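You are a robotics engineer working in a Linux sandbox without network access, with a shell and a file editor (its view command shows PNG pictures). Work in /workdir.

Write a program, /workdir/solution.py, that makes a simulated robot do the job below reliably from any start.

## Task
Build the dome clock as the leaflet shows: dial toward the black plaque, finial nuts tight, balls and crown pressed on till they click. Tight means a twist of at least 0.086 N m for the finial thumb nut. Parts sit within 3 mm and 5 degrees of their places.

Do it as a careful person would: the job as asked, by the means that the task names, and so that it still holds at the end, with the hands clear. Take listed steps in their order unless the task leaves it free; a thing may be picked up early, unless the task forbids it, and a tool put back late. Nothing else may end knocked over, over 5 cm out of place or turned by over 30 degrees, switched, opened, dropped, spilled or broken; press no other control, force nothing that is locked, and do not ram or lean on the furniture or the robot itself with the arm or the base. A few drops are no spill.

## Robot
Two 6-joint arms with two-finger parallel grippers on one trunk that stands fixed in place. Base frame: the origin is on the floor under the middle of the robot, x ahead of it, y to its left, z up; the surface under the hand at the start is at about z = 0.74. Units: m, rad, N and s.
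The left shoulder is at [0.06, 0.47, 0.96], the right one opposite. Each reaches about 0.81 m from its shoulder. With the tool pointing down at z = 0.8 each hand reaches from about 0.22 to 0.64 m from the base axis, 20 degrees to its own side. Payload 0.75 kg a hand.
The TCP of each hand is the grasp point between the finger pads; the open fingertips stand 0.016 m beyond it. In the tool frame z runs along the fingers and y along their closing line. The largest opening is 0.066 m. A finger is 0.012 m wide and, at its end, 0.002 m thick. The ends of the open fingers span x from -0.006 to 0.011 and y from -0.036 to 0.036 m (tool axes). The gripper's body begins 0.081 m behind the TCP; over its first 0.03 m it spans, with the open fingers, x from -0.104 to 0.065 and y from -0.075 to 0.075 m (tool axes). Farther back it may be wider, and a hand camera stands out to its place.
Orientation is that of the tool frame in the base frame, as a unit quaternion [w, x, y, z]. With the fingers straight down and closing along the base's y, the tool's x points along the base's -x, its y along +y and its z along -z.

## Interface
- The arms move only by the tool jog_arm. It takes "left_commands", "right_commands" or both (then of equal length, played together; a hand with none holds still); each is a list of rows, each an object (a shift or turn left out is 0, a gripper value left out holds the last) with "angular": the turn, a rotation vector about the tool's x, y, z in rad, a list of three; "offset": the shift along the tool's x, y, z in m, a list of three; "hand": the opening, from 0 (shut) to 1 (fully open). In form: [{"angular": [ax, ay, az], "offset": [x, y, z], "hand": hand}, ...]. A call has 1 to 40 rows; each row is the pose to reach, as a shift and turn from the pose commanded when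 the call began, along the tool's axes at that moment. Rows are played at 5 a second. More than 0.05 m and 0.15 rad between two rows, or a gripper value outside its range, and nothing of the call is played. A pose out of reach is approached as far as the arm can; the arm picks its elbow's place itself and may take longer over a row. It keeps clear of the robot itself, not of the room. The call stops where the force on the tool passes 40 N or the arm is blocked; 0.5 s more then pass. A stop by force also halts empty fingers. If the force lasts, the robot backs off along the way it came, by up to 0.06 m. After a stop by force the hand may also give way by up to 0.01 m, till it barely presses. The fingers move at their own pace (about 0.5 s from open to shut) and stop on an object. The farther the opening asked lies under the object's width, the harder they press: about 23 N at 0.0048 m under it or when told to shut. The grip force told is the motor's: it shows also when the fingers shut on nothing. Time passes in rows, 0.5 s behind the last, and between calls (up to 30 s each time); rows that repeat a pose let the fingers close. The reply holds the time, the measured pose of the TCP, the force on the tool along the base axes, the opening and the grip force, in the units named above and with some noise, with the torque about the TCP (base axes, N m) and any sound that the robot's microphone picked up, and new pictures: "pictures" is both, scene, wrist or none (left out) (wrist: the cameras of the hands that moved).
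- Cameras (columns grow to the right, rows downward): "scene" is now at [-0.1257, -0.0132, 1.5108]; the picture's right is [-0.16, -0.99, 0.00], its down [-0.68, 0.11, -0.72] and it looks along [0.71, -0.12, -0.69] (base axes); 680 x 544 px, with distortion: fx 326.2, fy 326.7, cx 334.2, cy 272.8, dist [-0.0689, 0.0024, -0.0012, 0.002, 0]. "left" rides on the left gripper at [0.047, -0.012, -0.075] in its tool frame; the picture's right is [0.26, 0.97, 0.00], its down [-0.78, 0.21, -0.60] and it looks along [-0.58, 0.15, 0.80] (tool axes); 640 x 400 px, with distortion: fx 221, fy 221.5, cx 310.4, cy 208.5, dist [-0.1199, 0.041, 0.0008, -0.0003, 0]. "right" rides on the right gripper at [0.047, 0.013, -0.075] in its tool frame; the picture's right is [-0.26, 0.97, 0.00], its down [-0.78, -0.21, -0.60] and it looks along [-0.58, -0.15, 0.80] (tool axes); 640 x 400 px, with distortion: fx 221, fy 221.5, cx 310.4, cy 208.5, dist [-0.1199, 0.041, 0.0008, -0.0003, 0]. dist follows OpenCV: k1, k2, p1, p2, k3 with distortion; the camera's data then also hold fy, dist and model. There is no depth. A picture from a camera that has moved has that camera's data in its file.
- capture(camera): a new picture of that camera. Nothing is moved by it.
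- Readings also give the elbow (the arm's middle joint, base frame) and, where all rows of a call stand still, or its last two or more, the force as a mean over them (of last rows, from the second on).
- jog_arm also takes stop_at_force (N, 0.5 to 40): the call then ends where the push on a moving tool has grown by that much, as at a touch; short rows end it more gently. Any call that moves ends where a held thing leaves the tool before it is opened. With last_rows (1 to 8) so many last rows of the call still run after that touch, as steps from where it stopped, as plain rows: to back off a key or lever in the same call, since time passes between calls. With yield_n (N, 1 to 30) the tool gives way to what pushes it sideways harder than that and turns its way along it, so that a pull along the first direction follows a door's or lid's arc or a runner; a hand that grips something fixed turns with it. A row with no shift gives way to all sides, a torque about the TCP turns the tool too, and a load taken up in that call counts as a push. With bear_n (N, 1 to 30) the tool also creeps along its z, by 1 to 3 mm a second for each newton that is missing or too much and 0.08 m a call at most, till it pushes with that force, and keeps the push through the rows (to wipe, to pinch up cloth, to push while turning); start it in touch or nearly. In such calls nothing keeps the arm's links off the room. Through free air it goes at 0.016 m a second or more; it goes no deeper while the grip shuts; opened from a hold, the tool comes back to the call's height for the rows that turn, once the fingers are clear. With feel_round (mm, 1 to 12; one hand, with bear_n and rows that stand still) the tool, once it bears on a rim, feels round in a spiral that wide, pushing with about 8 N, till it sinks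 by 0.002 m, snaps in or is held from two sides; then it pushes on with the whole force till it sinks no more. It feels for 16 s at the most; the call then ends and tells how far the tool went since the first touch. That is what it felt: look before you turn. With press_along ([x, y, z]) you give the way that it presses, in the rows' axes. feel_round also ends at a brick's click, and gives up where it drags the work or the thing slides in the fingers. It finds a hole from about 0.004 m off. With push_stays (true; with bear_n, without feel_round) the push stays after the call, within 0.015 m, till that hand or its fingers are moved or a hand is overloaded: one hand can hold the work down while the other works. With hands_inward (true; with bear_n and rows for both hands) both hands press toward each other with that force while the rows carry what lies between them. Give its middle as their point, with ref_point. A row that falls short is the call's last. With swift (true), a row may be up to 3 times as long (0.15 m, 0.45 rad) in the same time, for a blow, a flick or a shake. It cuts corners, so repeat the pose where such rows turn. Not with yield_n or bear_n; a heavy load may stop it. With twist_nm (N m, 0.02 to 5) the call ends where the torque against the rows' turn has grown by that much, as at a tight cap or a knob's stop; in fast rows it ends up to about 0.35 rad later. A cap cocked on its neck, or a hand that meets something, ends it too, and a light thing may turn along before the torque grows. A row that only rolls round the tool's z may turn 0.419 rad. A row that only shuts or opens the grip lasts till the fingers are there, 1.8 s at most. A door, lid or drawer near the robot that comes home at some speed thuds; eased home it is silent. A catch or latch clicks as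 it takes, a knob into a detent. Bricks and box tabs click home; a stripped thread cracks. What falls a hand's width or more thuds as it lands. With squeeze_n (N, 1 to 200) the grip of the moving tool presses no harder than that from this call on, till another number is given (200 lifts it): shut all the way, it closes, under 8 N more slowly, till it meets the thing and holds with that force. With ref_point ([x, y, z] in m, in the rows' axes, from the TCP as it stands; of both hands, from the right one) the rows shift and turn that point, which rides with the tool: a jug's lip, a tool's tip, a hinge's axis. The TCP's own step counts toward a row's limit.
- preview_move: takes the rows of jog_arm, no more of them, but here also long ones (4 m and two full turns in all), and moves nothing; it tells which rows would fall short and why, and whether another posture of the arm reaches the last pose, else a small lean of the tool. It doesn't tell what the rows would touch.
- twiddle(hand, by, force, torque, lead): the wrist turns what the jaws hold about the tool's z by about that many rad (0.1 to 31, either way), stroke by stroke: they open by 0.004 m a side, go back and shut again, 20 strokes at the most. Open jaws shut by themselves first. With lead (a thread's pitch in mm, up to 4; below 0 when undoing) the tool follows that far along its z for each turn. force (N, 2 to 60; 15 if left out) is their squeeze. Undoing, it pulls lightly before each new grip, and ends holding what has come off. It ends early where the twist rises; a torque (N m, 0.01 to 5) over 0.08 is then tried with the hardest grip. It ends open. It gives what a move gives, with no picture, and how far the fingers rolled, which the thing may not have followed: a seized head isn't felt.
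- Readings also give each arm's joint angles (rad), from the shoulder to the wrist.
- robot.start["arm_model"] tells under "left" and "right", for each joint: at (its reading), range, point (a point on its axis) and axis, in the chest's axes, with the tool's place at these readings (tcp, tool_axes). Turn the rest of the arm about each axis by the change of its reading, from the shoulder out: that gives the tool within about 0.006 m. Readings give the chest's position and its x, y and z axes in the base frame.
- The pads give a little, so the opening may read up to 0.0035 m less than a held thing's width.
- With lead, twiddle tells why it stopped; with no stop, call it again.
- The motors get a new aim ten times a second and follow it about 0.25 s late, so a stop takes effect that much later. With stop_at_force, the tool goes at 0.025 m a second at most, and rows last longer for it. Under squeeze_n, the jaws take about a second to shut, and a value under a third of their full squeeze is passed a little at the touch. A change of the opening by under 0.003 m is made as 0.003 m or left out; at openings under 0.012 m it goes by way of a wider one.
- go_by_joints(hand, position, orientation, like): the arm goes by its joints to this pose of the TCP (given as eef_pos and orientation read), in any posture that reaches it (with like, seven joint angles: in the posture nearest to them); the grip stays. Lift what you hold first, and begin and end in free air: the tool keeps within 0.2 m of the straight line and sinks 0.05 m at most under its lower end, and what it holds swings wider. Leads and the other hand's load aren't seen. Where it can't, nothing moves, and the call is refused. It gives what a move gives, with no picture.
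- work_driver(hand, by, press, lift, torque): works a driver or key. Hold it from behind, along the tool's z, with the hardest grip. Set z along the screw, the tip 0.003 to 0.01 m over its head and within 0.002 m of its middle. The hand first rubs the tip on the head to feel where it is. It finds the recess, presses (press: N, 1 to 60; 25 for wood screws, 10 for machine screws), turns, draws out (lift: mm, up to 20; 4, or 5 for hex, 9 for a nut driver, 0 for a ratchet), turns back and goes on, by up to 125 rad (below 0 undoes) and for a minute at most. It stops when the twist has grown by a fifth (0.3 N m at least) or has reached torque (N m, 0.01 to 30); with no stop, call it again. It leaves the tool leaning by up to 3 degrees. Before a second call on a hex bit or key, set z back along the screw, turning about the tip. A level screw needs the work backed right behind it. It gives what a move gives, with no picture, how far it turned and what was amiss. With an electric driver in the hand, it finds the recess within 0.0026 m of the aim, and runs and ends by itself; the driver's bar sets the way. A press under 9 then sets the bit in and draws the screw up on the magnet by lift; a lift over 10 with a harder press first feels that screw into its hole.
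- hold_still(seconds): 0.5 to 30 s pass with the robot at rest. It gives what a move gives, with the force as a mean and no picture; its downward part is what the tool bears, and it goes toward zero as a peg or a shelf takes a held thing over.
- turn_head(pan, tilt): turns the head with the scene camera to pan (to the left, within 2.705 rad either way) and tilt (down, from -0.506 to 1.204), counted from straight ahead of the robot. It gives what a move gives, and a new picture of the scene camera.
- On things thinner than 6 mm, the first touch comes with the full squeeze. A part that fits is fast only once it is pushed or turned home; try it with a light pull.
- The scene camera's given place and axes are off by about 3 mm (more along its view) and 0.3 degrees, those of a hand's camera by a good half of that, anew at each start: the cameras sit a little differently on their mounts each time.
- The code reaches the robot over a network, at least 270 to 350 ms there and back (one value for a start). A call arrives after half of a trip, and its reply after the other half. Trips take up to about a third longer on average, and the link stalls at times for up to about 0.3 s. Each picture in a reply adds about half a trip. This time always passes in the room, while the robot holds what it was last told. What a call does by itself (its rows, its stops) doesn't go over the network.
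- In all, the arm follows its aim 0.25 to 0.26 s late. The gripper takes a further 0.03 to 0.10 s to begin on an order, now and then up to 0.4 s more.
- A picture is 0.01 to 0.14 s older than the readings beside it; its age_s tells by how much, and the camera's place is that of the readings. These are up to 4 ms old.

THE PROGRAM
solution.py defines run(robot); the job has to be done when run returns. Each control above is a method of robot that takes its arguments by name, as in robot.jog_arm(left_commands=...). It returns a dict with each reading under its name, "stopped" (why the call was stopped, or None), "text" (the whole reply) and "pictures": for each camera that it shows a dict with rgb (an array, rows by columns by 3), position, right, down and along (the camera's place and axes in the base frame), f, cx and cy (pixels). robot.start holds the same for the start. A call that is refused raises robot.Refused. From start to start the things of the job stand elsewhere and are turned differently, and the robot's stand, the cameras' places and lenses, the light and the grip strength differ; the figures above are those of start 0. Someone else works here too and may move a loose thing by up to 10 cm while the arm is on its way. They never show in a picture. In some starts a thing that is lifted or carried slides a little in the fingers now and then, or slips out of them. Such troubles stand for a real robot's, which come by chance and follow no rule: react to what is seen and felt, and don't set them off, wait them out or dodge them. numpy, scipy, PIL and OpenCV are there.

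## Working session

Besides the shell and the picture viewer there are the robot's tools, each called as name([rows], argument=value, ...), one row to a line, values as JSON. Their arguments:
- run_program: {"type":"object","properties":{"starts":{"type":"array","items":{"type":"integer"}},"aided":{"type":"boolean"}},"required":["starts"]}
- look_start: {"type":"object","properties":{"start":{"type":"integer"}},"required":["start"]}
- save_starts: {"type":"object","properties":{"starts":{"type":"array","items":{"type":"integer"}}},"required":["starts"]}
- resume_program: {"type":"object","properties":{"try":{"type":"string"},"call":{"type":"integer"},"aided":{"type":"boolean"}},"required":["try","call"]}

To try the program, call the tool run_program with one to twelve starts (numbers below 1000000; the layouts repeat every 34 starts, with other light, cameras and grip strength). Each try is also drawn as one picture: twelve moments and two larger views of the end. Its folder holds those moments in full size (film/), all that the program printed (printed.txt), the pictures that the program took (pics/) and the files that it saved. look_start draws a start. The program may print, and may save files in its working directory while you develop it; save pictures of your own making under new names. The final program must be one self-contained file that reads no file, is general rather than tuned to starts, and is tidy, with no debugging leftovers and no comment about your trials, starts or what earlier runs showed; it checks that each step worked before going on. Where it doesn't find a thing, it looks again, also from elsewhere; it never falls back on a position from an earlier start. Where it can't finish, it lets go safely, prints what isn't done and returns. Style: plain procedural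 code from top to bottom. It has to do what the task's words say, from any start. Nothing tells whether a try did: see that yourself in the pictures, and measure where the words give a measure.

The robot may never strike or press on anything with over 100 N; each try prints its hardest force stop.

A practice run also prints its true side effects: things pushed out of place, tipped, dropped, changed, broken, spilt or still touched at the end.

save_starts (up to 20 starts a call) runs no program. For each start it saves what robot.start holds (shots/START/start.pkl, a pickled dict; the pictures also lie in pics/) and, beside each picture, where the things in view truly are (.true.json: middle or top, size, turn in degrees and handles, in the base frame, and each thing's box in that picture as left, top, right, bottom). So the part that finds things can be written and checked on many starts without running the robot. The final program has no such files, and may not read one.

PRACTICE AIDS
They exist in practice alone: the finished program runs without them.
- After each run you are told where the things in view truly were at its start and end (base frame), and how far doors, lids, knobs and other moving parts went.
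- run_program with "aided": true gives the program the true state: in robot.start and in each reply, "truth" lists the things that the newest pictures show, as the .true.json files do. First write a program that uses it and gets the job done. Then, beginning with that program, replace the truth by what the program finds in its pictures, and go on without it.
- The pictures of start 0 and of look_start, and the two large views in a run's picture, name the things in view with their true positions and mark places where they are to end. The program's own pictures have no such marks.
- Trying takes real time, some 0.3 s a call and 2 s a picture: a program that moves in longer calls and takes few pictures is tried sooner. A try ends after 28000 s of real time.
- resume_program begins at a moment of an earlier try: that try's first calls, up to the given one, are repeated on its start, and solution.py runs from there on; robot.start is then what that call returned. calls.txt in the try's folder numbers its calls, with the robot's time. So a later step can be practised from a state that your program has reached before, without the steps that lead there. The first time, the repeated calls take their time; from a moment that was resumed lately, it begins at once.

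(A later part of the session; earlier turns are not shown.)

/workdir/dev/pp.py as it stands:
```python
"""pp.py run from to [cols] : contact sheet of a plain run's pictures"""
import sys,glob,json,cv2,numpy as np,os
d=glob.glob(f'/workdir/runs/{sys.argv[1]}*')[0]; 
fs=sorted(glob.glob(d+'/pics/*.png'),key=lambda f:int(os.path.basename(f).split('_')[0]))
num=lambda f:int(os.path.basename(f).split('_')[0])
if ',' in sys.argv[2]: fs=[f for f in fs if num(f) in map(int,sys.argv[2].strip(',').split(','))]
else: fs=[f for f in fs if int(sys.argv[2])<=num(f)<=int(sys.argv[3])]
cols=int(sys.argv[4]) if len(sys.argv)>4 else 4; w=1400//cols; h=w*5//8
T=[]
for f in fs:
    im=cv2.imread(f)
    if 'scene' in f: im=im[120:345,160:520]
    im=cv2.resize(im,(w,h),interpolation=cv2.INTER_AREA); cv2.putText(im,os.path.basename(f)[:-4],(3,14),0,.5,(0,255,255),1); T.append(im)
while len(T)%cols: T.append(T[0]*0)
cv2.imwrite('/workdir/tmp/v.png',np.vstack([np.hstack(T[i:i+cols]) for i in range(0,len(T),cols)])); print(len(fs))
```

View /workdir/tmp/v.png

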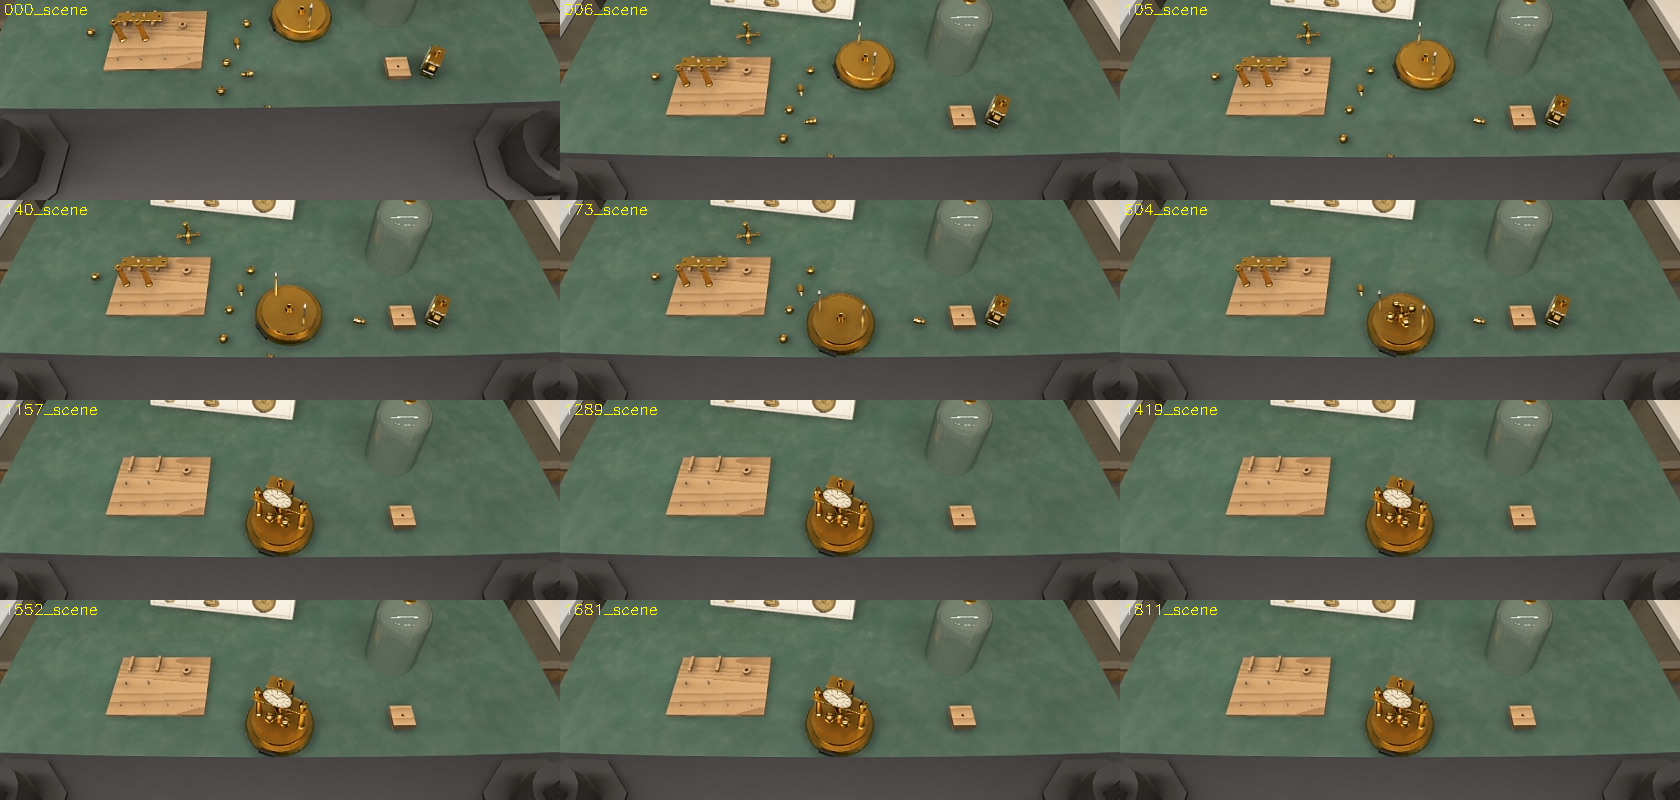

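```bash
cd /workdir; cat src/i_finding.py
```

```text
# ---------------------------------------------------------------- finding things in pictures

BOARD_TOP = 0.008
PLATFORM_REST, RACK = 0.0195, (0.05, 0.058)  # its height on the rack, and how far that is from the board's middle
LEAFLET_LEAN = 0.42  # it leans back by a little more than this share of its height
# The parts in the order in which they are sought; the small ones are told apart together.
GROUPS = [["pillar 1", "pillar 2"], ["platform"], ["movement"], ["pendulum"], ["dome"],
          ["ball 1", "ball 2", "ball 3", "ball 4", "nut 1", "nut 2", "crown"]]
# How each kind may rest: the tilt of its axis and its turn about that (degrees), the count of headings to try,
# and how unlikely that is.
RESTS = {"ball": [(0, 0, 1, 0)], "nut": [(90, 0, 12, 0), (0, 0, 1, 0.12)], "crown": [(90, 0, 12, 0)],
         "pillar": [(0, 0, 1, 0), (90, 0, 18, 0.1)], "pendulum": [(0, 0, 32, 0), (35, 0, 30, 0.05), (111, 0, 24, 0.1)],
         "platform": [(0, 0, 24, 0)], "dome": [(0, 0, 1, 0)],
         "movement": [(0, 0, 16, 0)] + [(90, turn, 16, 0.05) for turn in (-90, 90, -14, -166)]}
CLOSE = 0.001  # a view is a close one where its pixels are smaller than this
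BALL_RADIUS, BALL_CENTRE = 0.0103, 0.0084
BALL_TILTS = (0, 51, 71, 101, 124, 153, 180)  # at these a ball lies still
CIRCLE = np.c_[np.cos(np.arange(48) * np.pi / 24), np.sin(np.arange(48) * np.pi / 24)]
# Points on the base's plaque and on the movement's dial: neither is brass, and both face their own -y.
FRONTS = {"base": box_piece((-9, -3, 3, 9), (-76.3,), (11.5, 13)),
          "movement": box_piece((-16, -8, 8, 16), (-18.4,), (24, 47))}


def largest_blob(mask):
    labels, _ = ndimage.label(ndimage.binary_opening(mask > 0.5, iterations=2))
    sizes = np.bincount(labels.ravel(), minlength=2)
    return np.argwhere(labels == 1 + sizes[1:].argmax())[:, ::-1]


def map_room(view):
    """Finds the table top and the leaflet that stands on it in the head's picture."""
    top = largest_blob(view["table"])
    if len(top) < 5000:
        raise RuntimeError("the table is not in sight")
    edges = ConvexHull(points_at_height(view, top, TABLE)[:, :2]).equations
    grid = np.stack(np.meshgrid(np.arange(0.1, 0.9, 0.01), np.arange(-0.8, 0.8, 0.01)), -1).reshape(-1, 2)
    below = points_at_height(view, np.stack(np.meshgrid(*map(np.arange, view["table"].shape[::-1])), -1), TABLE)
    room, shown = [-(points[..., :2] @ edges[:, :2].T + edges[:, 2]).max(-1) for points in (grid, below)]
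    shown = shown > 0.01
    sides = edges[edges[:, 0] > -0.8]
    sought = np.minimum(-(grid @ sides[:, :2].T + sides[:, 2]).max(-1), np.minimum(room + 0.09, grid[:, 0] - 0.13))
    labels, _ = ndimage.label(view["rgb"].min(2) > 1.25 * np.median(sample(view["rgb"], top[None, ::20])[..., 1]))
    sheet = shown & (labels == 1 + np.bincount(labels[shown], minlength=2)[1:].argmax())
    paper = largest_blob(ndimage.binary_closing(sheet, iterations=6))
    if len(paper) > 500:
        foot = np.array([(x, paper[paper[:, 0] == x, 1].max()) for x in np.unique(paper[:, 0])])
        foot = level = points_at_height(view, foot, TABLE)[:, :2]
        for limit in (0.04, 0.015, 0.006):
            slope, front = np.polyfit(level[:, 1], level[:, 0], 1)
            level = foot[foot[:, 0] < front + slope * foot[:, 1] + limit]
        wall = grid[(np.abs(grid[:, 0] - front - slope * grid[:, 1] - 0.05) < 0.055)
                    & (grid[:, 1] > level[:, 1].min() - 0.02) & (grid[:, 1] < level[:, 1].max() + 0.02)]
        rising = np.r_[LEAFLET_LEAN * unit(np.array([1, -slope])), 1]
        ROOM["leaflet"] = np.array([[x, y, TABLE] + height * rising
                                    for x, y in wall[::2] for height in np.arange(0, 0.29, 0.02)])
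        ROOM["stand"] = body_of(ROOM["leaflet"])
        sheet = cv2.fillConvexPoly(np.zeros_like(view["covered"]), cv2.convexHull(paper.astype(np.int32)), 1)
        shown &= sheet == 0
        behind = sample(sheet, pixels_of(view, np.c_[grid, np.full(len(grid), TABLE)])[None])[0] > 0
        before = np.where(behind, 0, KDTree(wall).query(grid)[0])
        room, sought = np.minimum(room, before), np.minimum(sought, before + 0.01)
    near = np.min([np.linalg.norm(grid - SHOULDER[hand][:2], axis=1) for hand in HANDS], axis=0) < 0.78
    free = near & (room > 0.001)
    ROOM.update(table=grid[free], inside=room[free], sought=grid[near & (sought > 0.025)], shown=shown)


def find_wood(view):
    """Finds the board and the crown's block in the head's picture, by their colour and sizes."""
    wood = ndimage.binary_closing(view["wood"] * ROOM["shown"], iterations=2)
    for name, height, least, turn in (("board", BOARD_TOP, 1000, 0.06), ("block", 0.015, 60, 0.3)):
        blob = largest_blob(wood)
        if name not in THINGS and len(blob) > least:
            top = points_at_height(view, blob, TABLE + height)[:, :2]
            (x, y), (long, wide), angle = cv2.minAreaRect(top.astype(np.float32))
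            put(name, pose_of([x, y, TABLE], rot_z((angle + 90 * (wide > long)) * DEG)), doubt_of(0.008, turn))
        if name in THINGS:
            grown = place_of(THINGS[name]) @ np.diag([1.2, 1.2, 1.2, 1])
            wood &= paint(view, KINDS[name]["solid"], grown, np.zeros_like(view["covered"])) == 0


def find_disc(view):
    """Finds the base in the head's picture as the largest patch of brass; how it is turned stays open."""
    blob = largest_blob(view["brass"] * ROOM["shown"])
    if len(blob) < 400:
        raise RuntimeError("the base is not in sight")
    middle = np.median(points_at_height(view, blob, TABLE + 0.02), axis=0)
    turn = place_of(THINGS["base"])[:3, :3] if "base" in THINGS else None
    put_disc(pose_of([middle[0], middle[1], TABLE], turn), 0.015)


def find_rods(views, within):
    """Turns the base, by 'within' at most, so that its rods stand where the views show thin pale tips."""
    base, yaws = place_of(THINGS["base"]), np.arange(-within, within, DEG)
    tips = np.array([carry(spun(base, yaw), box_piece((-ROD, ROD), (0,), (ROD_TOP - 10, ROD_TOP - 4))) for yaw in yaws])
    for view in views:
        locate(view)
        blue = view["rgb"][..., 2]
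        thin = blue - cv2.morphologyEx(blue, cv2.MORPH_OPEN, np.ones((9, 9)))
        view["thin"] = np.clip(cv2.GaussianBlur(thin, (0, 0), 1.5), 0, 30)
    THINGS["base"]["stay"]["sightings"] = []
    put("base", spun(base, yaws[votes(views, tips, "thin")[0].sum(1).argmax()]), doubt_of(0.002, 0.04))
    for view in views:
        notice(view, ["base"])


def support(kind, spots):
    """How high above the table a thing rests at these spots: on the board, or the platform on the board's rack."""
    if "board" not in THINGS:
        return np.zeros(spots.shape[:-1])
    board = place_of(THINGS["board"])
    local = np.abs((spots - board[:2, 3]) @ board[:2, :2])
    racked = (np.abs(local - RACK) < 0.025).all(-1) & (kind == "platform")
    return np.where(racked, PLATFORM_REST, (local < [0.115, 0.085]).all(-1) * BOARD_TOP)


def brass_spots(views, kind, count):
    """The places where most views agree on brass at the height of such a thing's middle."""
    low, high = ROOM["sought"].min(0) - 0.02, ROOM["sought"].max(0) + 0.02
    grid = np.stack(np.meshgrid(*[np.arange(a, b, 0.003) for a, b in zip(low, high)]), -1)
    height = {"pendulum": 0.016, "nut": 0.008, "crown": 0.008}.get(kind, outer_body(kind)["middle"][2])
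    shown, seen = votes(views, np.dstack([grid, TABLE + height + support(kind, grid)]))
    share = ndimage.gaussian_filter(shown / (seen + 0.3), {"pendulum": 4, "platform": 5, "movement": 4}.get(kind, 1.5))
    peaks = (share == ndimage.maximum_filter(share, 7)) & (share > 0.2)
    spots = grid[peaks][np.argsort(-share[peaks])]
    beside = np.linalg.norm(spots - place_of(THINGS["base"])[:2, 3], axis=1) > BASE_RADIUS
    return spots[beside & (KDTree(ROOM["sought"]).query(spots)[0] < 0.01)][:count]


def coarseness(view, point, radius=0.0):
    """The size of a pixel at the point; infinite unless it is in sight, with what lies within the radius."""
    points = point + radius * np.array([[0, 0, 0], [1, 0, 0], [-1, 0, 0], [0, 1, 0], [0, -1, 0]])
    if not in_sight(view, pixels_of(view, points)).all():
        return np.inf
    return norm(point - view["pose"][:3, 3]) / view["focal"][0]


def likeness(views, kind, pose):
    """How well such a thing at about this pose explains the nearest views, and where they would have it."""
    body, stuff = KINDS[kind]["features"][0]
    sizes = np.array([coarseness(view, carry(pose, body["middle"])) for view in views])
    total, weights, place = 0.0, 1e-9, 1e-9 * pose[:3, 3]
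    for k in np.argsort(sizes)[:min(4, np.isfinite(sizes).sum())]:
        score, moved = match(views[k], body, stuff, pose, 0.006 + 0.2 * body["radius"])
        total, weights, place = total + score / sizes[k], weights + 1 / sizes[k], place + moved[:3, 3] / sizes[k]
    return total / (weights + 50), pose_of(place / weights, pose[:3, :3])


def ways_to_rest(kind):
    """The turns with which such a thing may rest, and how unlikely each is."""
    return [(rot_z(k * 2 * np.pi / count) @ rot_y(tilt * DEG) @ rot_z(turn * DEG), odd)
            for tilt, turn, count, odd in RESTS[kind]
            for k in range(count if tilt else count // max(KINDS[kind]["turns"], 1))]


def rests_at(views, kind, spot, ways=None):
    """The ways in which such a thing may rest at the spot, each with its score, the likeliest first."""
    options = []
    for rot, odd in ways or ways_to_rest(kind):
        score, pose = likeness(views, kind, shifted(resting(kind, spot, rot), support(kind, spot) * UP))
        options.append((score - odd, pose))
    return sorted(options, key=lambda option: -option[0])


def joint_fit(views, kind, pose, spread):
    """Fits a thing to the edges in all the views at once: how well they bear it out, and its pose."""
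    features, fixed = KINDS[kind]["features"], doubt_of(1e-6, 1e-6, 1e-6, 1e-6)
    edges, widest = [(body, "any") for body, _ in features], 8 + 0.4 * outer_body(kind)["radius"] / MM
    for reach in np.geomspace(widest, 2, 16).round():
        fits = [fit(view, features[:1] if reach > 7 else edges, pose, fixed, (reach,)) for view in views]
        pose = twisted(pose, np.linalg.solve(sum(found["information"] for found in fits) + np.diag(spread ** -2),
                                             sum(found["pull"] for found in fits)))
    shares = [fit(view, edges, pose, doubt_of(0.0005, 0.01, 0.01, 0.0005), (2, 2))["share"] for view in views]
    return np.mean(shares) + likeness(views, kind, pose)[0] / 2, pose


def true_rest(views, kind, spot):
    """How a part lies at the spot by several close views: in a usual way, unless it clearly leans on something."""
    rots = Rotation.random(1500 if KINDS[kind]["turns"] else 300, random_state=0).as_matrix()
    anyhow = rests_at(views, kind, spot, [(rot, 0) for rot in rots if kind != "platform" or rot[2, 2] > 0.5])
    usual = rests_at(views, kind, spot)
    level = [joint_fit(views, kind, pose, doubt_of(0.002, 0.1, 1e-4, 1e-4)) for _, pose in usual[:8]]
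    leaning = [joint_fit(views, kind, pose, doubt_of(0.002, 0.1, 0.1, 0.002)) for _, pose in usual[:3] + anyhow[:12]]
    return max(level + [(score - 0.08, pose) for score, pose in leaning], key=lambda option: option[0])


def outline_contrast(view, body, pose, shifts):
    """For each shift of the body: how much of its outline lies on a change of colour, and how much is in sight."""
    eye = carry(inverse(pose), view["pose"][:3, 3])
    points, _, out = outline(body, eye, 0.002 / norm(eye), 0.0005 / norm(eye))
    inner, outer = [pixels_of(view, shifts[:, None] + carry(pose, points + side * MM * out)) for side in (-1.3, 1.3)]
    change = np.linalg.norm(sample(view["rgb"], inner) - sample(view["rgb"], outer), axis=2)
    sight = in_sight(view, outer)
    return np.array([(np.minimum(change / 30, 1) * sight).mean(1), sight.mean(1)])


def seek_on_deck(views, kind):
    """How well the views bear out that such a thing has fallen onto the base's deck, and its pose there."""
    body, views, options = outer_body(kind), [without_others(view, "base") for view in views], []
    shifts = MM * np.array([(x, y, DECK) for x, y in product(range(-58, 59, 2), repeat=2) if 18 < np.hypot(x, y) < 58])
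    for rot, _ in ways_to_rest(kind):
        pose = resting(kind, place_of(THINGS["base"])[:2, 3], rot)
        contrast, sight = sum(outline_contrast(view, body, pose, shifts) for view in views)
        pose = shifted(pose, shifts[np.argmax(contrast / (sight + 0.5))])
        for view in views * 2:
            found = fit(view, [(body, "any")], pose, doubt_of(0.001, 0.1), (3, 2))
            pose = between(pose, found["pose"], 0.6)
        fits = [fit(view, [(body, "any")], pose, doubt_of(0.0005, 0.02), (2, 2)) for view in views]
        shares = [found["share"] for found in fits if found["count"] > 12]
        options.append((sum(shares) / max(len(shares), 3), pose))
    return max(options, key=lambda option: option[0])


def edge_fit(view, kind, pose):
    """The share of the outline that a close view bears out once a resting thing is fitted from here, and the fit."""
    features = KINDS[kind]["features"]
    spread = doubt_of(0.002, 0.2 if KINDS[kind]["turns"] or not upright(pose) else 0.002)
    found = fit(view, features, pose, spread, (8, 6, 4, 3, 2))
    plain = fit(view, [(body, "any") for body, _ in features], found["pose"], spread / 3, (3, 2))
    return (found["share"] + plain["share"]) / 2, found["pose"]


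def likeliest(views, kind, spot):
    """The score and pose of the best way for such a thing to rest at the spot; a small one's edges count too."""
    options = rests_at(views, kind, spot)
    sizes = [coarseness(view, carry(options[0][1], outer_body(kind)["middle"]), 0.018) for view in views]
    if min(sizes) > CLOSE or kind not in map(kind_named, GROUPS[-1]):
        return options[0]
    fits = [(score, *edge_fit(views[np.argmin(sizes)], kind, pose)) for score, pose in options[:6]]
    return max(((score + share - 0.6, pose) for score, share, pose in fits), key=lambda option: option[0])


def put_at_rest(name, pose, shift, turn):
    """Notes a thing on the table; the turn of a round one that stands upright doesn't matter."""
    return put(name, pose, doubt_of(shift, turn if KINDS[kind_named(name)]["turns"] or not upright(pose) else 0.002))


def find(names, views):
    """Seeks the named things among the brass that nothing else accounts for, and that no other kind explains better."""
    kinds = [kind_named(name) for name in names]
    rivals = {kind_named(name) for group in GROUPS if names[0] in group for name in group}
    for name in set(names) & set(THINGS):
        THINGS.pop(name)["stay"]["sightings"] = []
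    for view in views:
        locate(view)
    clear = [without_others(view, glass=True) for view in views]
    spots = brass_spots(clear, kinds[0], 2 * len(names) + 6)
    rests = {kind: [likeliest(clear, kind, spot) for spot in spots] for kind in rivals}
    scores = {kind: np.array([score for score, _ in rests[kind]]) for kind in rivals}
    best = np.max(list(scores.values()), axis=0)
    table = np.array([scores[kind] - 2 * np.maximum(best - scores[kind] - 0.12, 0) for kind in kinds])
    for row, column in zip(*linear_sum_assignment(table, maximize=True)):
        if table[row, column] > 0.4:
            put_at_rest(names[row], rests[kinds[row]][column][1], 0.004, 0.25)
    for view in views:
        notice(view, names)


def refit(thing, view):
    """Fits the likeliest ways of resting to the edges in a close view, and keeps the best. False if none suits."""
    name, kind, was, best = thing["name"], thing["kind"], place_of(thing), (0.0, None)
    clear = without_others(view, name)
    for bonus, pose in [(0.1, was)] + [(0.0, pose) for _, pose in rests_at([clear], kind, middle_of(thing)[:2])[:6]]:
        share, pose = edge_fit(clear, kind, pose)
        best = max(best, (share + likeness([clear], kind, pose)[0] + bonus, pose), key=lambda option: option[0])
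    if best[0] < 1.05:
        return False
    if np.abs(twist_between(was, best[1])[3:]).max() > 0.05 or gap(was, best[1]) > 0.002:
        thing["stay"]["sightings"] = []
        put_at_rest(name, best[1], 0.002, 0.05)
    elif name in view["seen"]:
        return True
    return bool(notice(view, [name]))


def find_turn(thing, first, views, within):
    """Finds how a part on the base is turned and tilted, by fits from many guesses round the first."""
    rocks = thing["kind"] == "pendulum"
    spread = doubt_of(0.0007, 0.05, 0.04 if rocks else 0.003, 0.0004)

    def best_at(yaws):
        options = []
        for yaw, *tilt in product(yaws, *[(-0.06, 0, 0.06) if rocks else (0,)] * 2):
            guess = twisted(pose_of(first[:3, 3], rot_z(yaw)), np.r_[0, 0, 0, tilt, 0])
            found = fit(views[0], thing["features"], guess, spread, (4, 3, 2))
            counts = [fit(view, thing["features"], found["pose"], spread / 4, (2,))["count"] for view in views[1:]]
            options.append((found["count"] + sum(counts), found["pose"]))
        return max(options, key=lambda option: option[0])

    for view in views:
        locate(view)
    count, pose = best_at(yaw_of(first) + np.arange(-within, within + DEG, 4 * DEG))
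    if rocks and len(views) > 1 and 0 < len(riders(thing["name"])) < 4:
        # Its arms are all alike, so only the balls show whether it has spun farther.
        quarters = yaw_of(pose) + np.array([-0.5, 0.5, 1]) * np.pi
        farther = best_at(sorted(quarters, key=lambda yaw: abs(wrap(yaw - yaw_of(first)))))
        if farther[0] > 1.15 * count:
            pose = farther[1]
    features, where = thing["features"], thing["where"]
    put(thing["name"], pose, spread / [1, 1, 1, 2, 2, 2]).update(features=features, where=where)
    return sum(thing["name"] in notice(view, [thing["name"]]) for view in views)


def front_evidence(thing, views):
    """Above 0 if the views show the plaque or the dial where the thing's pose has it, below 0 if it is opposite."""
    evidence = 0.0
    for sign, pose in ((1, place_of(thing)), (-1, spun(place_of(thing), np.pi))):
        points = carry(pose, FRONTS[thing["kind"]])
        for view in views:
            facing = -unit(view["pose"][:3, 3] - points[0]) @ pose[:3, 1]
            blueness, seen = votes([without_others(view, thing["name"])], points[None], "blueness")
            if facing > 0.3 and seen.all():
                sharp = min(1.5, 0.001 / coarseness(view, points[0]))
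                evidence += sign * facing * sharp * np.clip((np.median(blueness) - 0.53) / 0.15, -1.5, 1.5)
    return evidence


def square_to(directions):
    """Two directions that are square to each of these, and to one another."""
    first = unit(np.cross(directions, [0.6, 0.48, 0.64]))
    return np.stack([first, np.cross(directions, first)], -2)


def ball_rim(view, centre):
    """A ball's centre by the view, the ways from there to its outline, and how far that lies outside a sphere's."""
    for reach in (8, 5, 4):
        out = CIRCLE @ square_to(unit(view["pose"][:3, 3] - centre))
        pixels = pixels_of(view, centre + BALL_RADIUS * out)
        slope = (pixels_of(view, centre + (BALL_RADIUS + MM) * out) - pixels) / MM
        offsets, found = edge_offsets(view, pixels, unit(slope), "brass", reach)
        if found.sum() < len(CIRCLE) / 2:
            return None
        offsets, out, step = (offsets / np.linalg.norm(slope, axis=1))[found], out[found], np.zeros(4)
        slopes = np.c_[out, np.ones(len(out))]
        for width in (0.002, 0.001, 0.0005, 0.0004):
            weighted = slopes.T / (1 + ((offsets - slopes @ step) / width) ** 2) ** 2
            step = np.linalg.solve(weighted @ slopes + np.diag([0.1, 0.1, 0.1, 3]), weighted @ offsets)
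        centre = centre + step[:3]
    return centre, out, offsets - slopes @ step


def flat_evidence(view, flats, centre, out, offsets):
    """For each way that a ball's flat may face: does the outline show a cut there, and the picture a dark hole?"""
    beyond = np.arccos(BALL_CENTRE / BALL_RADIUS) - np.arccos(np.clip(flats @ out.T, -1, 1))
    cut = BALL_RADIUS * (np.cos(np.maximum(beyond, 0)) - 1)
    by_outline = (np.log1p((offsets / 0.0005) ** 2) - np.log1p(((offsets - cut) / 0.0005) ** 2)).sum(1) / 25
    middles, ring = centre + BALL_CENTRE * flats[:, None], MM * CIRCLE[::3] @ square_to(flats)
    hole, face = pixels_of(view, middles + np.hstack([0.8 * ring, 1.9 * ring])), pixels_of(view, middles + 4.6 * ring)
    light = np.log(view["rgb"][..., 0] + 12)
    dark = np.percentile(sample(light, face), 20, axis=1) - np.percentile(sample(light, hole), 20, axis=1)
    facing = (unit(view["pose"][:3, 3] - middles[:, 0]) * flats).sum(1) * in_sight(view, face).all(1)
    return by_outline + 2 * np.clip((facing - 0.25) / 0.3, 0, 1) * (np.clip(dark, -0.05, 0.5) - 0.15)


def ball_pose(views, centre):
    """How a ball at about this centre lies by these views, and by what margin; None if fewer than three show it."""
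    rots = np.array([rot_z(heading) @ rot_y(tilt * DEG) for tilt in BALL_TILTS
                     for heading in np.arange(0, 360 if tilt else 1, 5) * DEG])
    rims = [(view, rim) for view in views for rim in [ball_rim(view, centre)] if rim]
    if len(rims) < 3:
        return None, 0.0
    squares = [square_to(unit(rim[0] - view["pose"][:3, 3])) for view, rim in rims]
    across = np.hstack([square @ rim[0] for square, (_, rim) in zip(squares, rims)])
    centre = np.linalg.lstsq(np.vstack(squares), across, rcond=None)[0]
    floor = TABLE + support("ball", centre[:2])
    scores = sum(flat_evidence(view, -rots[:, :, 2], *rim) for view, rim in rims)
    scores[0] += np.clip((floor + 0.00915 - centre[2]) / 0.004, -0.3, 0.25)  # on its flat a ball stands lower
    best = scores.argmax()
    centre[2] = floor + (BALL_RADIUS if best else BALL_CENTRE)
    others = rots[:, :, 2] @ rots[best, :, 2] < np.cos(35 * DEG)
    return pose_of(centre - BALL_CENTRE * rots[best, :, 2], rots[best]), scores[best] - scores[others].max()


def turn_about(thing):
    """Takes a thing's front to be where its back was thought to be; what it carries stays where it is."""
    for rider in riders(thing["name"]):
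        rider["mount"] = spun(np.eye(4), np.pi) @ rider["mount"]
    put(thing["name"], spun(place_of(thing), np.pi), doubt_of(0.002, 0.03))
```

```bash
cd /workdir; cat src/j_looking.py
```

```text
# ---------------------------------------------------------------- going to look

# Poses of the left hand (the right one mirrors them) from which its camera overlooks the table: x, y, heading, lean.
OVERLOOKS = ((0.36, 0.38, 0, -15), (0.45, 0.42, -90, 0), (0.40, 0.20, -30, -15), (0.40, 0.12, 30, 0))


def take_in(view):
    """Measures what the view shows, and forgets the loose things that it shows to be gone."""
    view["seen"] = notice(view)
    for thing in list(THINGS.values()):
        if thing["where"] == "loose" and thing["name"] not in view["seen"] and gone(thing, view):
            if thing["name"] == "base":
                raise RuntimeError("the base is no longer where it was")
            lose(thing)
    return view


def look(hand):
    return take_in(picture(hand))


def look_for(thing, hand):
    """Takes a picture with the hand, and tells whether it shows the thing, or None if it shows too little of its place.

    A thing that may have toppled is fitted afresh.
    """
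    view = look(hand)
    if thing["name"] not in THINGS or thing["where"] != "loose":
        return thing["name"] in THINGS
    seen = thing["name"] in view["seen"]
    if coarseness(view, middle_of(thing), 0.018) == np.inf:
        return seen or None
    sure = thing["kind"] in ("ball", "platform", "movement", "dome") or thing["stay"].get("examined")
    if thing["kind"] not in RESTS or seen and sure:
        return seen
    return refit(thing, view) or seen


def park():
    for hand in HANDS:
        travel(hand, PARKED)


def overview():
    park()
    return view_of(order("turn_head", pan=0.0, tilt=0.85), "scene")


def rise(hand, height):
    """Straight up, slowly at first."""
    start = tool_now(hand)
    if height > 0.02:
        slide(hand, shifted(start, 0.012 * UP), pace=0.006, learn=False)
    return slide(hand, shifted(start, height * UP), pace=0.015)


def change_opening(hand, opening):
    """Opens or shuts the empty fingers, higher up if they would meet something on their way."""
    if abs(width_now(hand) - opening) < 0.002:
        return
    cloud = obstacles()
    for _ in range(3):
        widths = np.linspace(width_now(hand), opening, 6)
        if min(clearance(hand, joints_now(hand), width, cloud) for width in widths) > 0.006:
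            break
        if not joints_along(hand, [shifted(tool_now(hand), 0.02 * UP)], joints_now(hand)):
            break
        rise(hand, 0.02)
    set_opening(hand, opening)
    if width_now(hand) > opening + 0.003:
        raise RuntimeError("something is caught between the fingers")


def open_wide(hand):
    if not held_by(hand) and width_now(hand) < WIDEST - 0.004:
        change_opening(hand, WIDEST)


def high_views():
    views = []
    for hand in HANDS:
        side = -MIRROR[hand]
        for x, y, heading, lean in () if held_by(hand) else OVERLOOKS:
            tool = pose_of([x, side * y, TABLE + 0.29], tool_rot(side * heading * DEG, lean * DEG))
            views.append(look_from(hand, true_joints(hand, tool)))
    return views


def blocked(point, eye, cloud):
    """True if something stands between the eye and the point's neighbourhood."""
    line, cloud = unit(eye - point), cloud.T - point
    along = cloud @ line
    near = (along > 0.07) & (along < norm(eye - point))
    return bool((np.linalg.norm(cloud[near] - along[near, None] * line, axis=1) < 0.012).any())


def viewpoint(point, distance, earlier=(), hands=HANDS, side=None, low=False):
    """A hand and its joint angles for a picture of the point from about so far, or None.

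    The picture is to be unlike the earlier views, to look along the line 'side' either way if that is given,
    and to be taken from low down if that is asked for.
    """
    options, cloud = [], obstacles()
    sights = [unit(point - view["pose"][:3, 3]) for view in earlier]
    for hand in hands:
        here, busy = joints_now(hand), bool(held_by(hand))
        for lean, heading, more in product((-30, -10, 10, 30, 45), range(0, 360, 20), (0, 0.05, 0.12)):
            rot = tool_rot(heading * DEG, lean * DEG)
            tool = pose_of(point - (distance + more) * rot[:, 2], rot)
            q, sight = true_joints(hand, tool), unit(point - carry(tool, MOUNT[hand][:3, 3]))
            if strain(q) < 2:
                slant = -3 * sight[2] if low else 0.2 * abs(lean - 5) * DEG
                cost = strain(q) + 15 * more + 0.1 * norm(q - here) + slant + 3 * busy
                cost += sum(2 * np.exp(-(norm(sight - other) / 0.6) ** 2) for other in sights)
                options.append((cost + (0 if side is None else 4 * (1 - abs(sight @ side))), hand, q))
    best = (np.inf, None)
    for cost, hand, q in sorted(options, key=lambda option: option[0]):
        if cost < best[0] and clearance(hand, q, WIDEST, cloud, load_of(hand), 0.03) > 0.02:
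            eye = carry(true_tool(hand, q), MOUNT[hand][:3, 3])
            best = min(best, (cost + 3 * blocked(point, eye, cloud), (hand, q)), key=lambda option: option[0])
    return best[1]


def look_from(hand, q):
    open_wide(hand)
    travel(hand, q)
    return picture(hand)


def look_at(point, distance, earlier=(), side=None):
    place = viewpoint(point, distance, earlier, HANDS, side)
    if not place:
        raise RuntimeError("no hand can get a look there")
    return look_from(*place)


def missing():
    return [names for names in ([name for name in group if name not in THINGS] for group in GROUPS) if names]


def vague(name, views, limit):
    clear = (without_others(view, name, glass=True) for view in views)
    return name in THINGS and not any(coarseness(view, middle_of(THINGS[name]), 0.018) < limit for view in clear)


def confirm(names, views):
    """Adds views from close by till they bear out where the named parts were found; what stays vague is dropped."""
    first = len(views)
    for _ in range(3):
        count = len(views)
        for name in names:
            if vague(name, views, CLOSE):
                views += close_views([middle_of(THINGS[name])], 0.07, 1, views[first:])
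        if len(views) == count:
            break
        find(names, views)
    for name in names:
        if name in THINGS and min(coarseness(view, middle_of(THINGS[name])) for view in views) > 1.5 * CLOSE:
            del THINGS[name]


def close_views(points, distance, count, earlier=()):
    """So many views of each of the points, as far as the hands can get them, unlike the earlier ones from near by."""
    views = []
    for point in np.array(points):
        for _ in range(count):
            near = [view for view in [*earlier, *views] if norm(view["pose"][:3, 3] - point) < distance + 0.16]
            place = viewpoint(point, distance, near)
            if place:
                views.append(take_in(look_from(*place)))
    return views


def examine_fallen(name):
    """Looks at a part that was lost from several sides, as it may lie in any way."""
    kind, point = kind_named(name), middle_of(THINGS[name])
    views = close_views([point], 0.08, 4)
    for view in views:
        locate(view)
    clear = [without_others(view, name, glass=True) for view in views]
    clear = [view for view in clear if coarseness(view, point) < np.inf]
    if name in THINGS and len(clear) > 1:
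        score, pose = true_rest(clear, kind, point[:2])
        if score > 0.95:
            THINGS[name]["stay"]["sightings"] = []
            put_at_rest(name, pose, 0.001, 0.05)["stay"]["examined"] = True
            for view in views:
                notice(view, [name])


def blind_spots(views):
    """A few places in the midst of those parts of the table that the views hide or show too coarsely."""
    spots, sharpness, chosen = np.c_[ROOM["sought"], np.full(len(ROOM["sought"]), TABLE + 0.008)], 0, []
    for view in views:
        clear = without_others(view, glass=True)
        pixel = np.linalg.norm(spots - view["pose"][:3, 3], axis=1) / view["focal"][0]
        sharpness += in_sight(clear, pixels_of(clear, spots)) * (0.004 / pixel) ** 2
    free = KDTree(obstacles()[:2].T).query(spots[:, :2], distance_upper_bound=0.02)[0] > 0.008
    spots = spots[(sharpness < 1) & free]
    while len(spots) > 3 and len(chosen) < 4:
        chosen.append(spots[KDTree(spots).query_ball_point(spots, 0.08, return_length=True).argmax()])
        spots = spots[np.linalg.norm(spots - chosen[-1], axis=1) > 0.1]
    return chosen


def more_views(stage, views):
    """Further views in the search for the missing parts, ever farther afield."""
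    if stage == 0:
        return []
    if stage == 1:
        return close_views([carry(LOST[name], outer_body(kind_named(name))["middle"])
                            for names in missing() for name in names if name in LOST], 0.17, 3)
    if stage == 2:
        return close_views(blind_spots(views), 0.15, 2)
    if stage == 3:
        return [take_in(view) for view in high_views()]
    return close_views([[x, y, TABLE] for x in (0.28, 0.55) for y in (-0.45, -0.15, 0.15, 0.45)], 0.2, 1)


def search(views):
    """Finds the missing parts: in these views, else round where they were last, else anywhere on the table."""
    for stage in range(5):
        if stage == 3 and any(name not in THINGS for name in GROUPS[-1]):
            for thing in [THINGS[name] for name in GROUPS[-1] if name in THINGS and THINGS[name]["where"] == "loose"]:
                lose(thing)  # one small part may have been taken for another
        count = len(views)
        views += more_views(stage, views)
        sought = missing() if stage == 0 or len(views) > count else []
        for names in sought:
            find(names, views)
        for names in sought:
            confirm(names, views)
        for name in sum(sought, []):
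            if name in THINGS and name in LOST and kind_named(name) not in ("ball", "dome"):
                examine_fallen(name)
        if ["movement"] in sought and "movement" in THINGS and upright(place_of(THINGS["movement"])):
            check_front("movement")
        if not missing():
            return


def survey():
    """Finds everything on the table, and with that the errors of the arms and cameras."""
    for hand in HANDS:
        play(hand, [shifted(aim_of(hand), max(0.01, TABLE + 0.32 - aim_of(hand)[2, 3]) * UP)])
    views = [overview()]
    map_room(views[0])
    find_disc(views[0])
    find_wood(views[0])
    views += high_views()
    for view in views:
        notice(view)
    find_rods(views, np.pi / 2)
    search(views)
    if "board" in THINGS and "platform" in THINGS:
        if carry(inverse(place_of(THINGS["board"])), middle_of(THINGS["platform"]))[1] < 0:
            turn_about(THINGS["board"])


def take_stock():
    """Looks the table over again after something was lost or moved."""
    view = overview()
    if "base" not in notice(view) or gone(THINGS["base"], view):
        find_disc(view)
        notice(view, ["base"])
    take_in(view)
    find_wood(view)
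    if built("pendulum") and not built("dome") or not turn_known():
        settle_base(60 * DEG)
    search([view])


def glance():
    """A look over the table with the head. False if something had been moved, which is then found again."""
    view = take_in(overview())
    unmoved = not missing()
    search([view])
    return unmoved


def settle_base(within):
    """Measures the base from several sides. It may have turned by 'within', which its rods or the platform show."""
    put_disc(place_of(THINGS["base"]), 0.006)
    views, free = [], [hand for hand in HANDS if not held_by(hand)]
    for hand in sorted(free * 2, key=lambda hand: (parked(hand), hand)):
        place = viewpoint(middle_of(THINGS["base"]) + 0.03 * UP, 0.13, views, [hand])
        if place:
            views.append(look_from(*place))
    if not any(["base" in take_in(view)["seen"] for view in views]):
        raise RuntimeError("the base is not where it was expected")
    if built("platform"):
        examine_top(within)
    else:
        find_rods(views, within if built("pillar") else np.pi / 2)


def check_front(name):
    """Makes sure, from the side, which way the plaque or the dial faces. False if that can't be made out."""
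    thing, views = THINGS[name], []
    for count in range(4):
        views.append(take_in(look_at(middle_of(thing), 0.13, views, side=place_of(thing)[:3, 1])))
        if name not in THINGS:
            raise RuntimeError("the %s is not where it was" % name)
        evidence = front_evidence(thing, views)
        if abs(evidence) > (0.8 if count < 3 else 0.3) and (evidence > 0 or count):
            if evidence < 0:
                turn_about(thing)
            return True
    return False


def examine_ball(name):
    """Looks at a loose ball from low down on several sides, till it is clear where its flat with the hole is."""
    views, pose = [], None
    for _ in range(8):
        centre = carry(place_of(THINGS[name]), BALL_CENTRE * UP)
        place = viewpoint(centre, 0.045, views, low=True)
        if not place:
            break
        view = look_from(*place)
        view["seen"] = notice(view, [other for other in THINGS if other != name])
        if gone(THINGS[name], view):
            break
        views.append(without_others(view, name, glass=True))
        for view in views:
            view["pose"] = camera_pose(view)
        pose, margin = ball_pose(views, centre)
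        if margin > 0.18:
            break
    if pose is None:
        lose(THINGS[name])
        raise RuntimeError("the ball is not where it was")
    THINGS[name]["stay"]["sightings"] = []
    put_at_rest(name, pose, 0.001, 0.05)
    for view in views:
        notice(view, [name])


def examine(name, within):
    """Measures a part on the base from two sides, or more at need; it may have turned by 'within'."""
    was, views = place_of(watch("base", doubt_of(0.002, 0.03))), []
    thing = watch(name, doubt_of(0.001))
    pose = place_of(thing)
    for count in range(4):
        views.append(look_at(carry(pose, thing["features"][0][0]["middle"]), 0.075, views))
        notice(views[-1], ["base"])
        slid = (place_of(THINGS["base"])[:3, 3] - was[:3, 3]) * [1, 1, 0]
        if count and find_turn(thing, shifted(pose, slid), views[::-1], within) >= 2:
            thing["doubts"] = 0
            return thing
    thing["doubts"] = thing.get("doubts", 0) + 1
    fasten(thing, "base", place_of(THINGS["base"]) @ inverse(was) @ pose)
    raise RuntimeError("the %s doesn't show on the base as it should" % name)


def examine_top(within):
    """The platform, or the movement on it, shows how the base stands, also once the nuts hide the rods."""
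    top, base = THINGS["movement" if built("movement") else "platform"], THINGS["base"]
    turn = yaw_of(place_of(top)) - yaw_of(place_of(base))
    pose = place_of(examine(top["name"], within))
    put("base", pose_of(place_of(base)[:3, 3], rot_z(yaw_of(pose) - turn)), doubt_of(0.001, 0.01))
    fasten(top, "base", pose)


def sits(thing, heights=(0.0,)):
    """True if a close view shows the small part where it was put on the clock, or one of these heights above that."""
    views, features = [], [(outer_body(thing["kind"]), "any")]
    for _ in range(3):
        views.append(look_at(middle_of(thing), 0.07, views))
        poses = [shifted(place_of(thing), height * UP) for height in heights]
        spread = doubt_of(0.001, 0.002, 0.01, 0.001)
        if any(fit(views[-1], features, pose, spread, (3, 2, 2))["share"] > 0.6 for pose in poses):
            return True
    return False
```

```bash
cd /workdir; ls runs/047_start427/pics | grep png | sort -n | awk -F_ '$1>560' | sed 's/.png//;s/_left/L/;s/_right/R/;s/_scene/S/' | tr '\n' ' ' | cut -c1-900; python dev/pp.py 047_start427 700 860 6
```

```text
573L 578L 580L 582L 585R 587R 589R 592L 594L 597L 610L 613L 616R 618R 622R 625L 627S 629L 631L 634L 642L 644L 646L 664L 667L 670L 678L 680L 682L 700L 703L 707R 709R 712L 715L 718L 726L 728L 730L 746L 748L 751R 754L 783S 786L 789L 792R 794R 796R 799L 801L 804R 836S 839L 842L 845R 847R 849R 852L 854L 857R 891S 894L 897L 900R 902R 904R 907L 909L 912R 916S 918L 921L 924R 926R 930R 932R 936L 939R 942L 945L 948R 951R 955R 957R 959R 961R 965R 966R 969L 971L 973L 975L 977L 979L 982R 984R 986R 988R 991R 994L 996L 998L 1001R 1005R 1010L 1012L 1014L 1017L 1020R 1022R 1026S 1028L 1031L 1034R 1036R 1038R 1041L 1043L 1046R 1048R 1050R 1052R 1055L 1057L 1059L 1061L 1063L 1066L 1068L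 1070L 1073R 1075R 1077R 1079R 1081R 1084L 1086L 1088L 1091R 1095R 1100L 1102L 1105L 1108L 1111R 1113R 1117S 1119L 1122L 1125R 1127R 1129R 1132L 1134L 1137R 1139R 1141R 1143R 1146L 1148L 1150L 1152L 1154L 1156L 1158L 1160L 1
32
```

View /workdir/tmp/v.png

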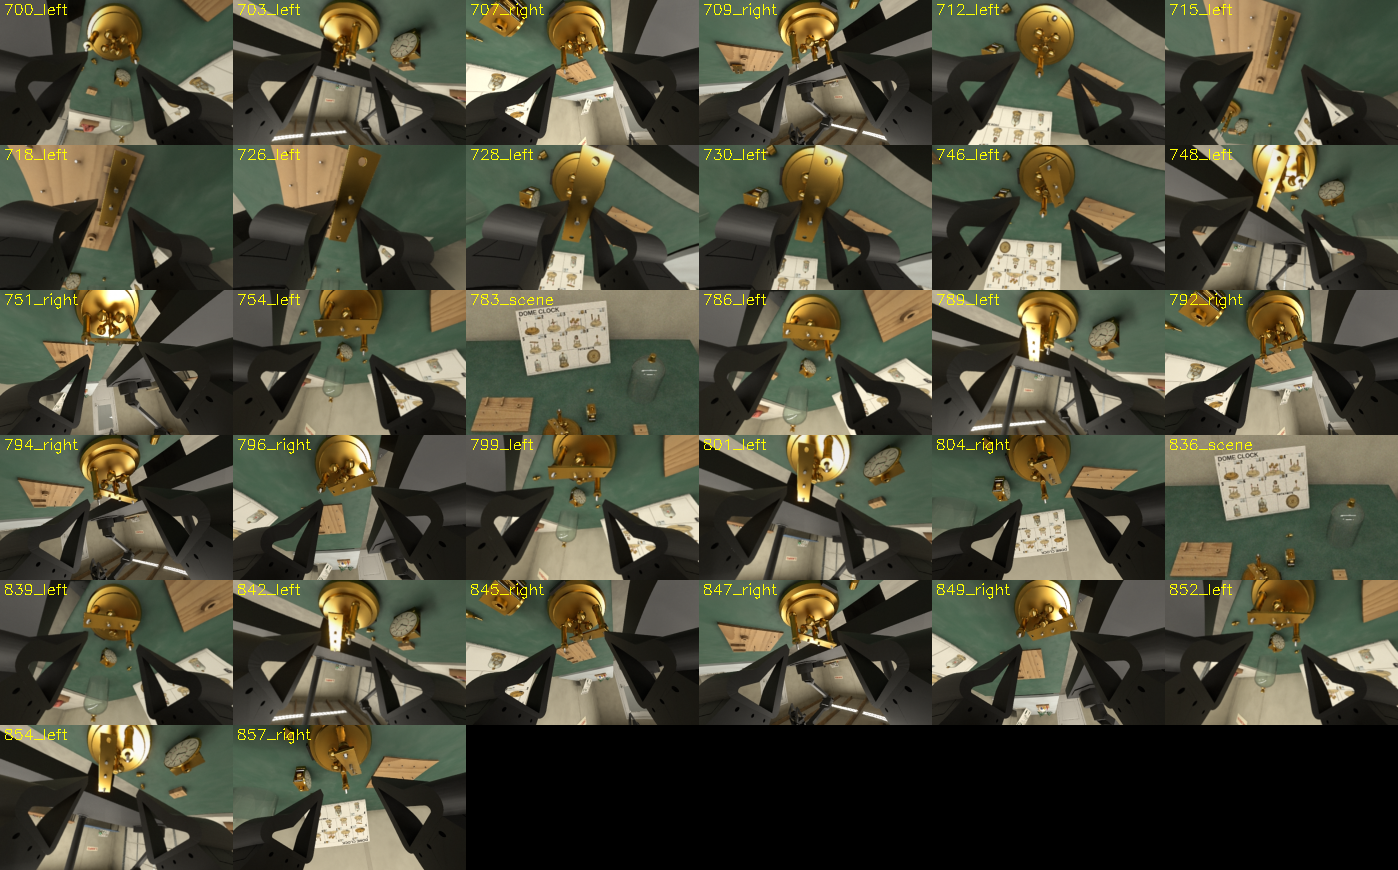

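```bash
cd /workdir; python dev/pp.py 047_start427 712,726,728,730,746,754, 0 2; awk '$1>=690 && $1<=735' runs/047_start427/calls.txt | awk '{printf "%s:%s:%s ",$1,$2,substr($4,1,4)}'
```

```text
6
690:1320.3:jog_ 691:1321.8:jog_ 692:1323.0:go_b 693:1324.0:jog_ 694:1328.4:go_b 695:1329.4:jog_ 696:1334.2:go_b 697:1336.8:go_b 698:1337.8:jog_ 699:1343.3:go_b 700:1345.8:go_b 701:1346.8:jog_ 702:1351.4:go_b 703:1352.7:jog_ 704:1354.2:jog_ 705:1356.2:go_b 706:1357.4:jog_ 707:1358.6:jog_ 708:1359.9:jog_ 709:1361.1:jog_ 710:1362.3:jog_ 711:1363.6:jog_ 712:1364.8:jog_ 713:1366.2:jog_ 714:1367.6:jog_ 715:1369.2:jog_ 716:1370.9:jog_ 717:1372.2:go_b 718:1373.4:jog_ 719:1374.7:jog_ 720:1375.9:jog_ 721:1377.1:jog_ 722:1378.4:jog_ 723:1379.6:jog_ 724:1380.8:jog_ 725:1382.2:jog_ 726:1383.6:jog_ 727:1385.3:jog_ 728:1386.9:jog_ 729:1389.2:go_b 730:1390.5:turn 731:1393.7:jog_ 732:1396.0:go_b 733:1397.0:jog_ 734:1399.8:go_b 735:1400.9:go_b 
```

View /workdir/tmp/v.png

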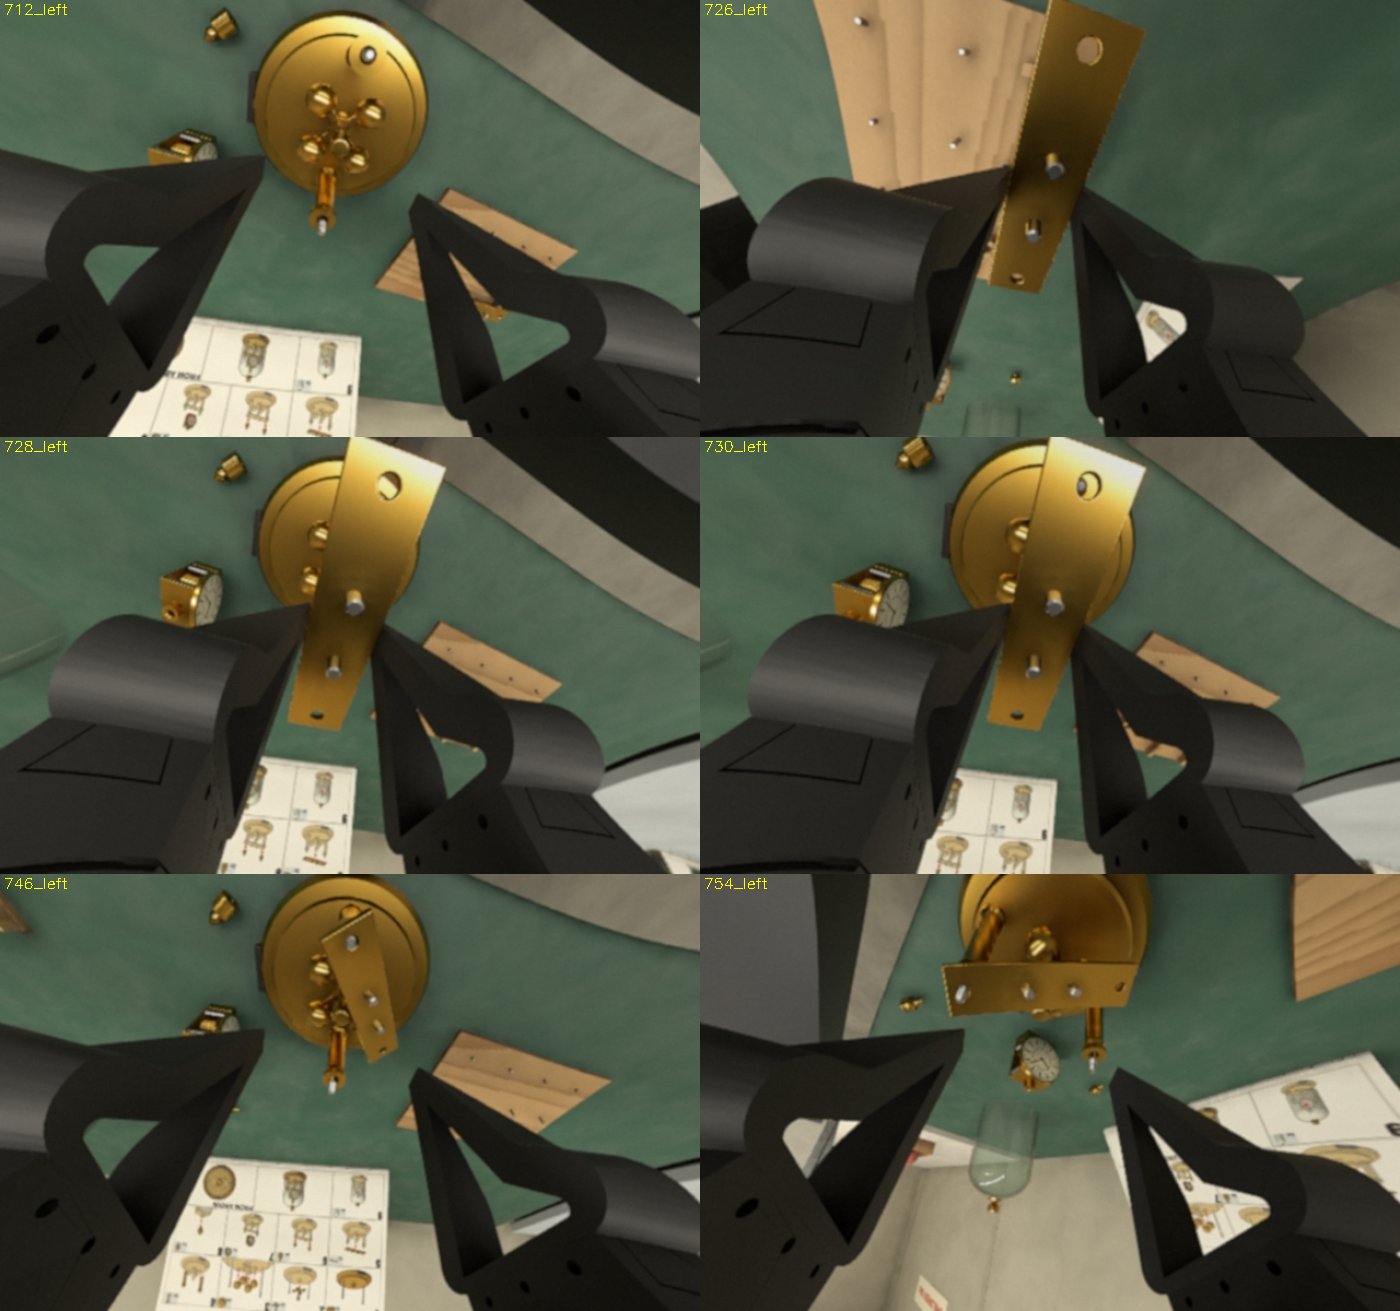

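```bash
cd /workdir; ls runs/047_start430/pics | grep png | sort -n | awk -F_ '$1>740 && $1<1150' | sed 's/.png//;s/_left/L/;s/_right/R/;s/_scene/S/' | tr '\n' ' ' | cut -c1-1200; python dev/pp.py 047_start430 850 1080 8
```

```text
769L 771L 774L 782L 788S 791L 794L 797R 800R 802R 804R 807L 809L 811L 814R 817R 820R 828R 830R 832R 850R 852R 855L 857L 860L 862L 868S 871L 874L 877R 881R 883R 885R 888L 890L 892L 894L 897L 906L 912S 915L 918L 921R 925R 928L 930L 933R 936L 938L 940L 942L 946R 948R 951L 954L 957L 965L 967L 969L 977S 980L 983L 986R 988R 990R 993L 996R 1000R 1002R 1006R 1008R 1013L 1015L 1019R 1021R 1024L 1026L 1028L 1030L 1033R 1035R 1037R 1039R 1041R 1044L 1046L 1048L 1052R 1056R 1061L 1063L 1065L 1068L 1071R 1073R 1077S 1079L 1082L 1085R 1087R 1089R 1092L 1095R 1099R 1101R 1105R 1107R 1112L 1114L 1117R 1119R 1123L 1125L 1127L 1129L 1132R 1134R 1136R 1138R 1140R 1143L 1145L 1147L 
77
```

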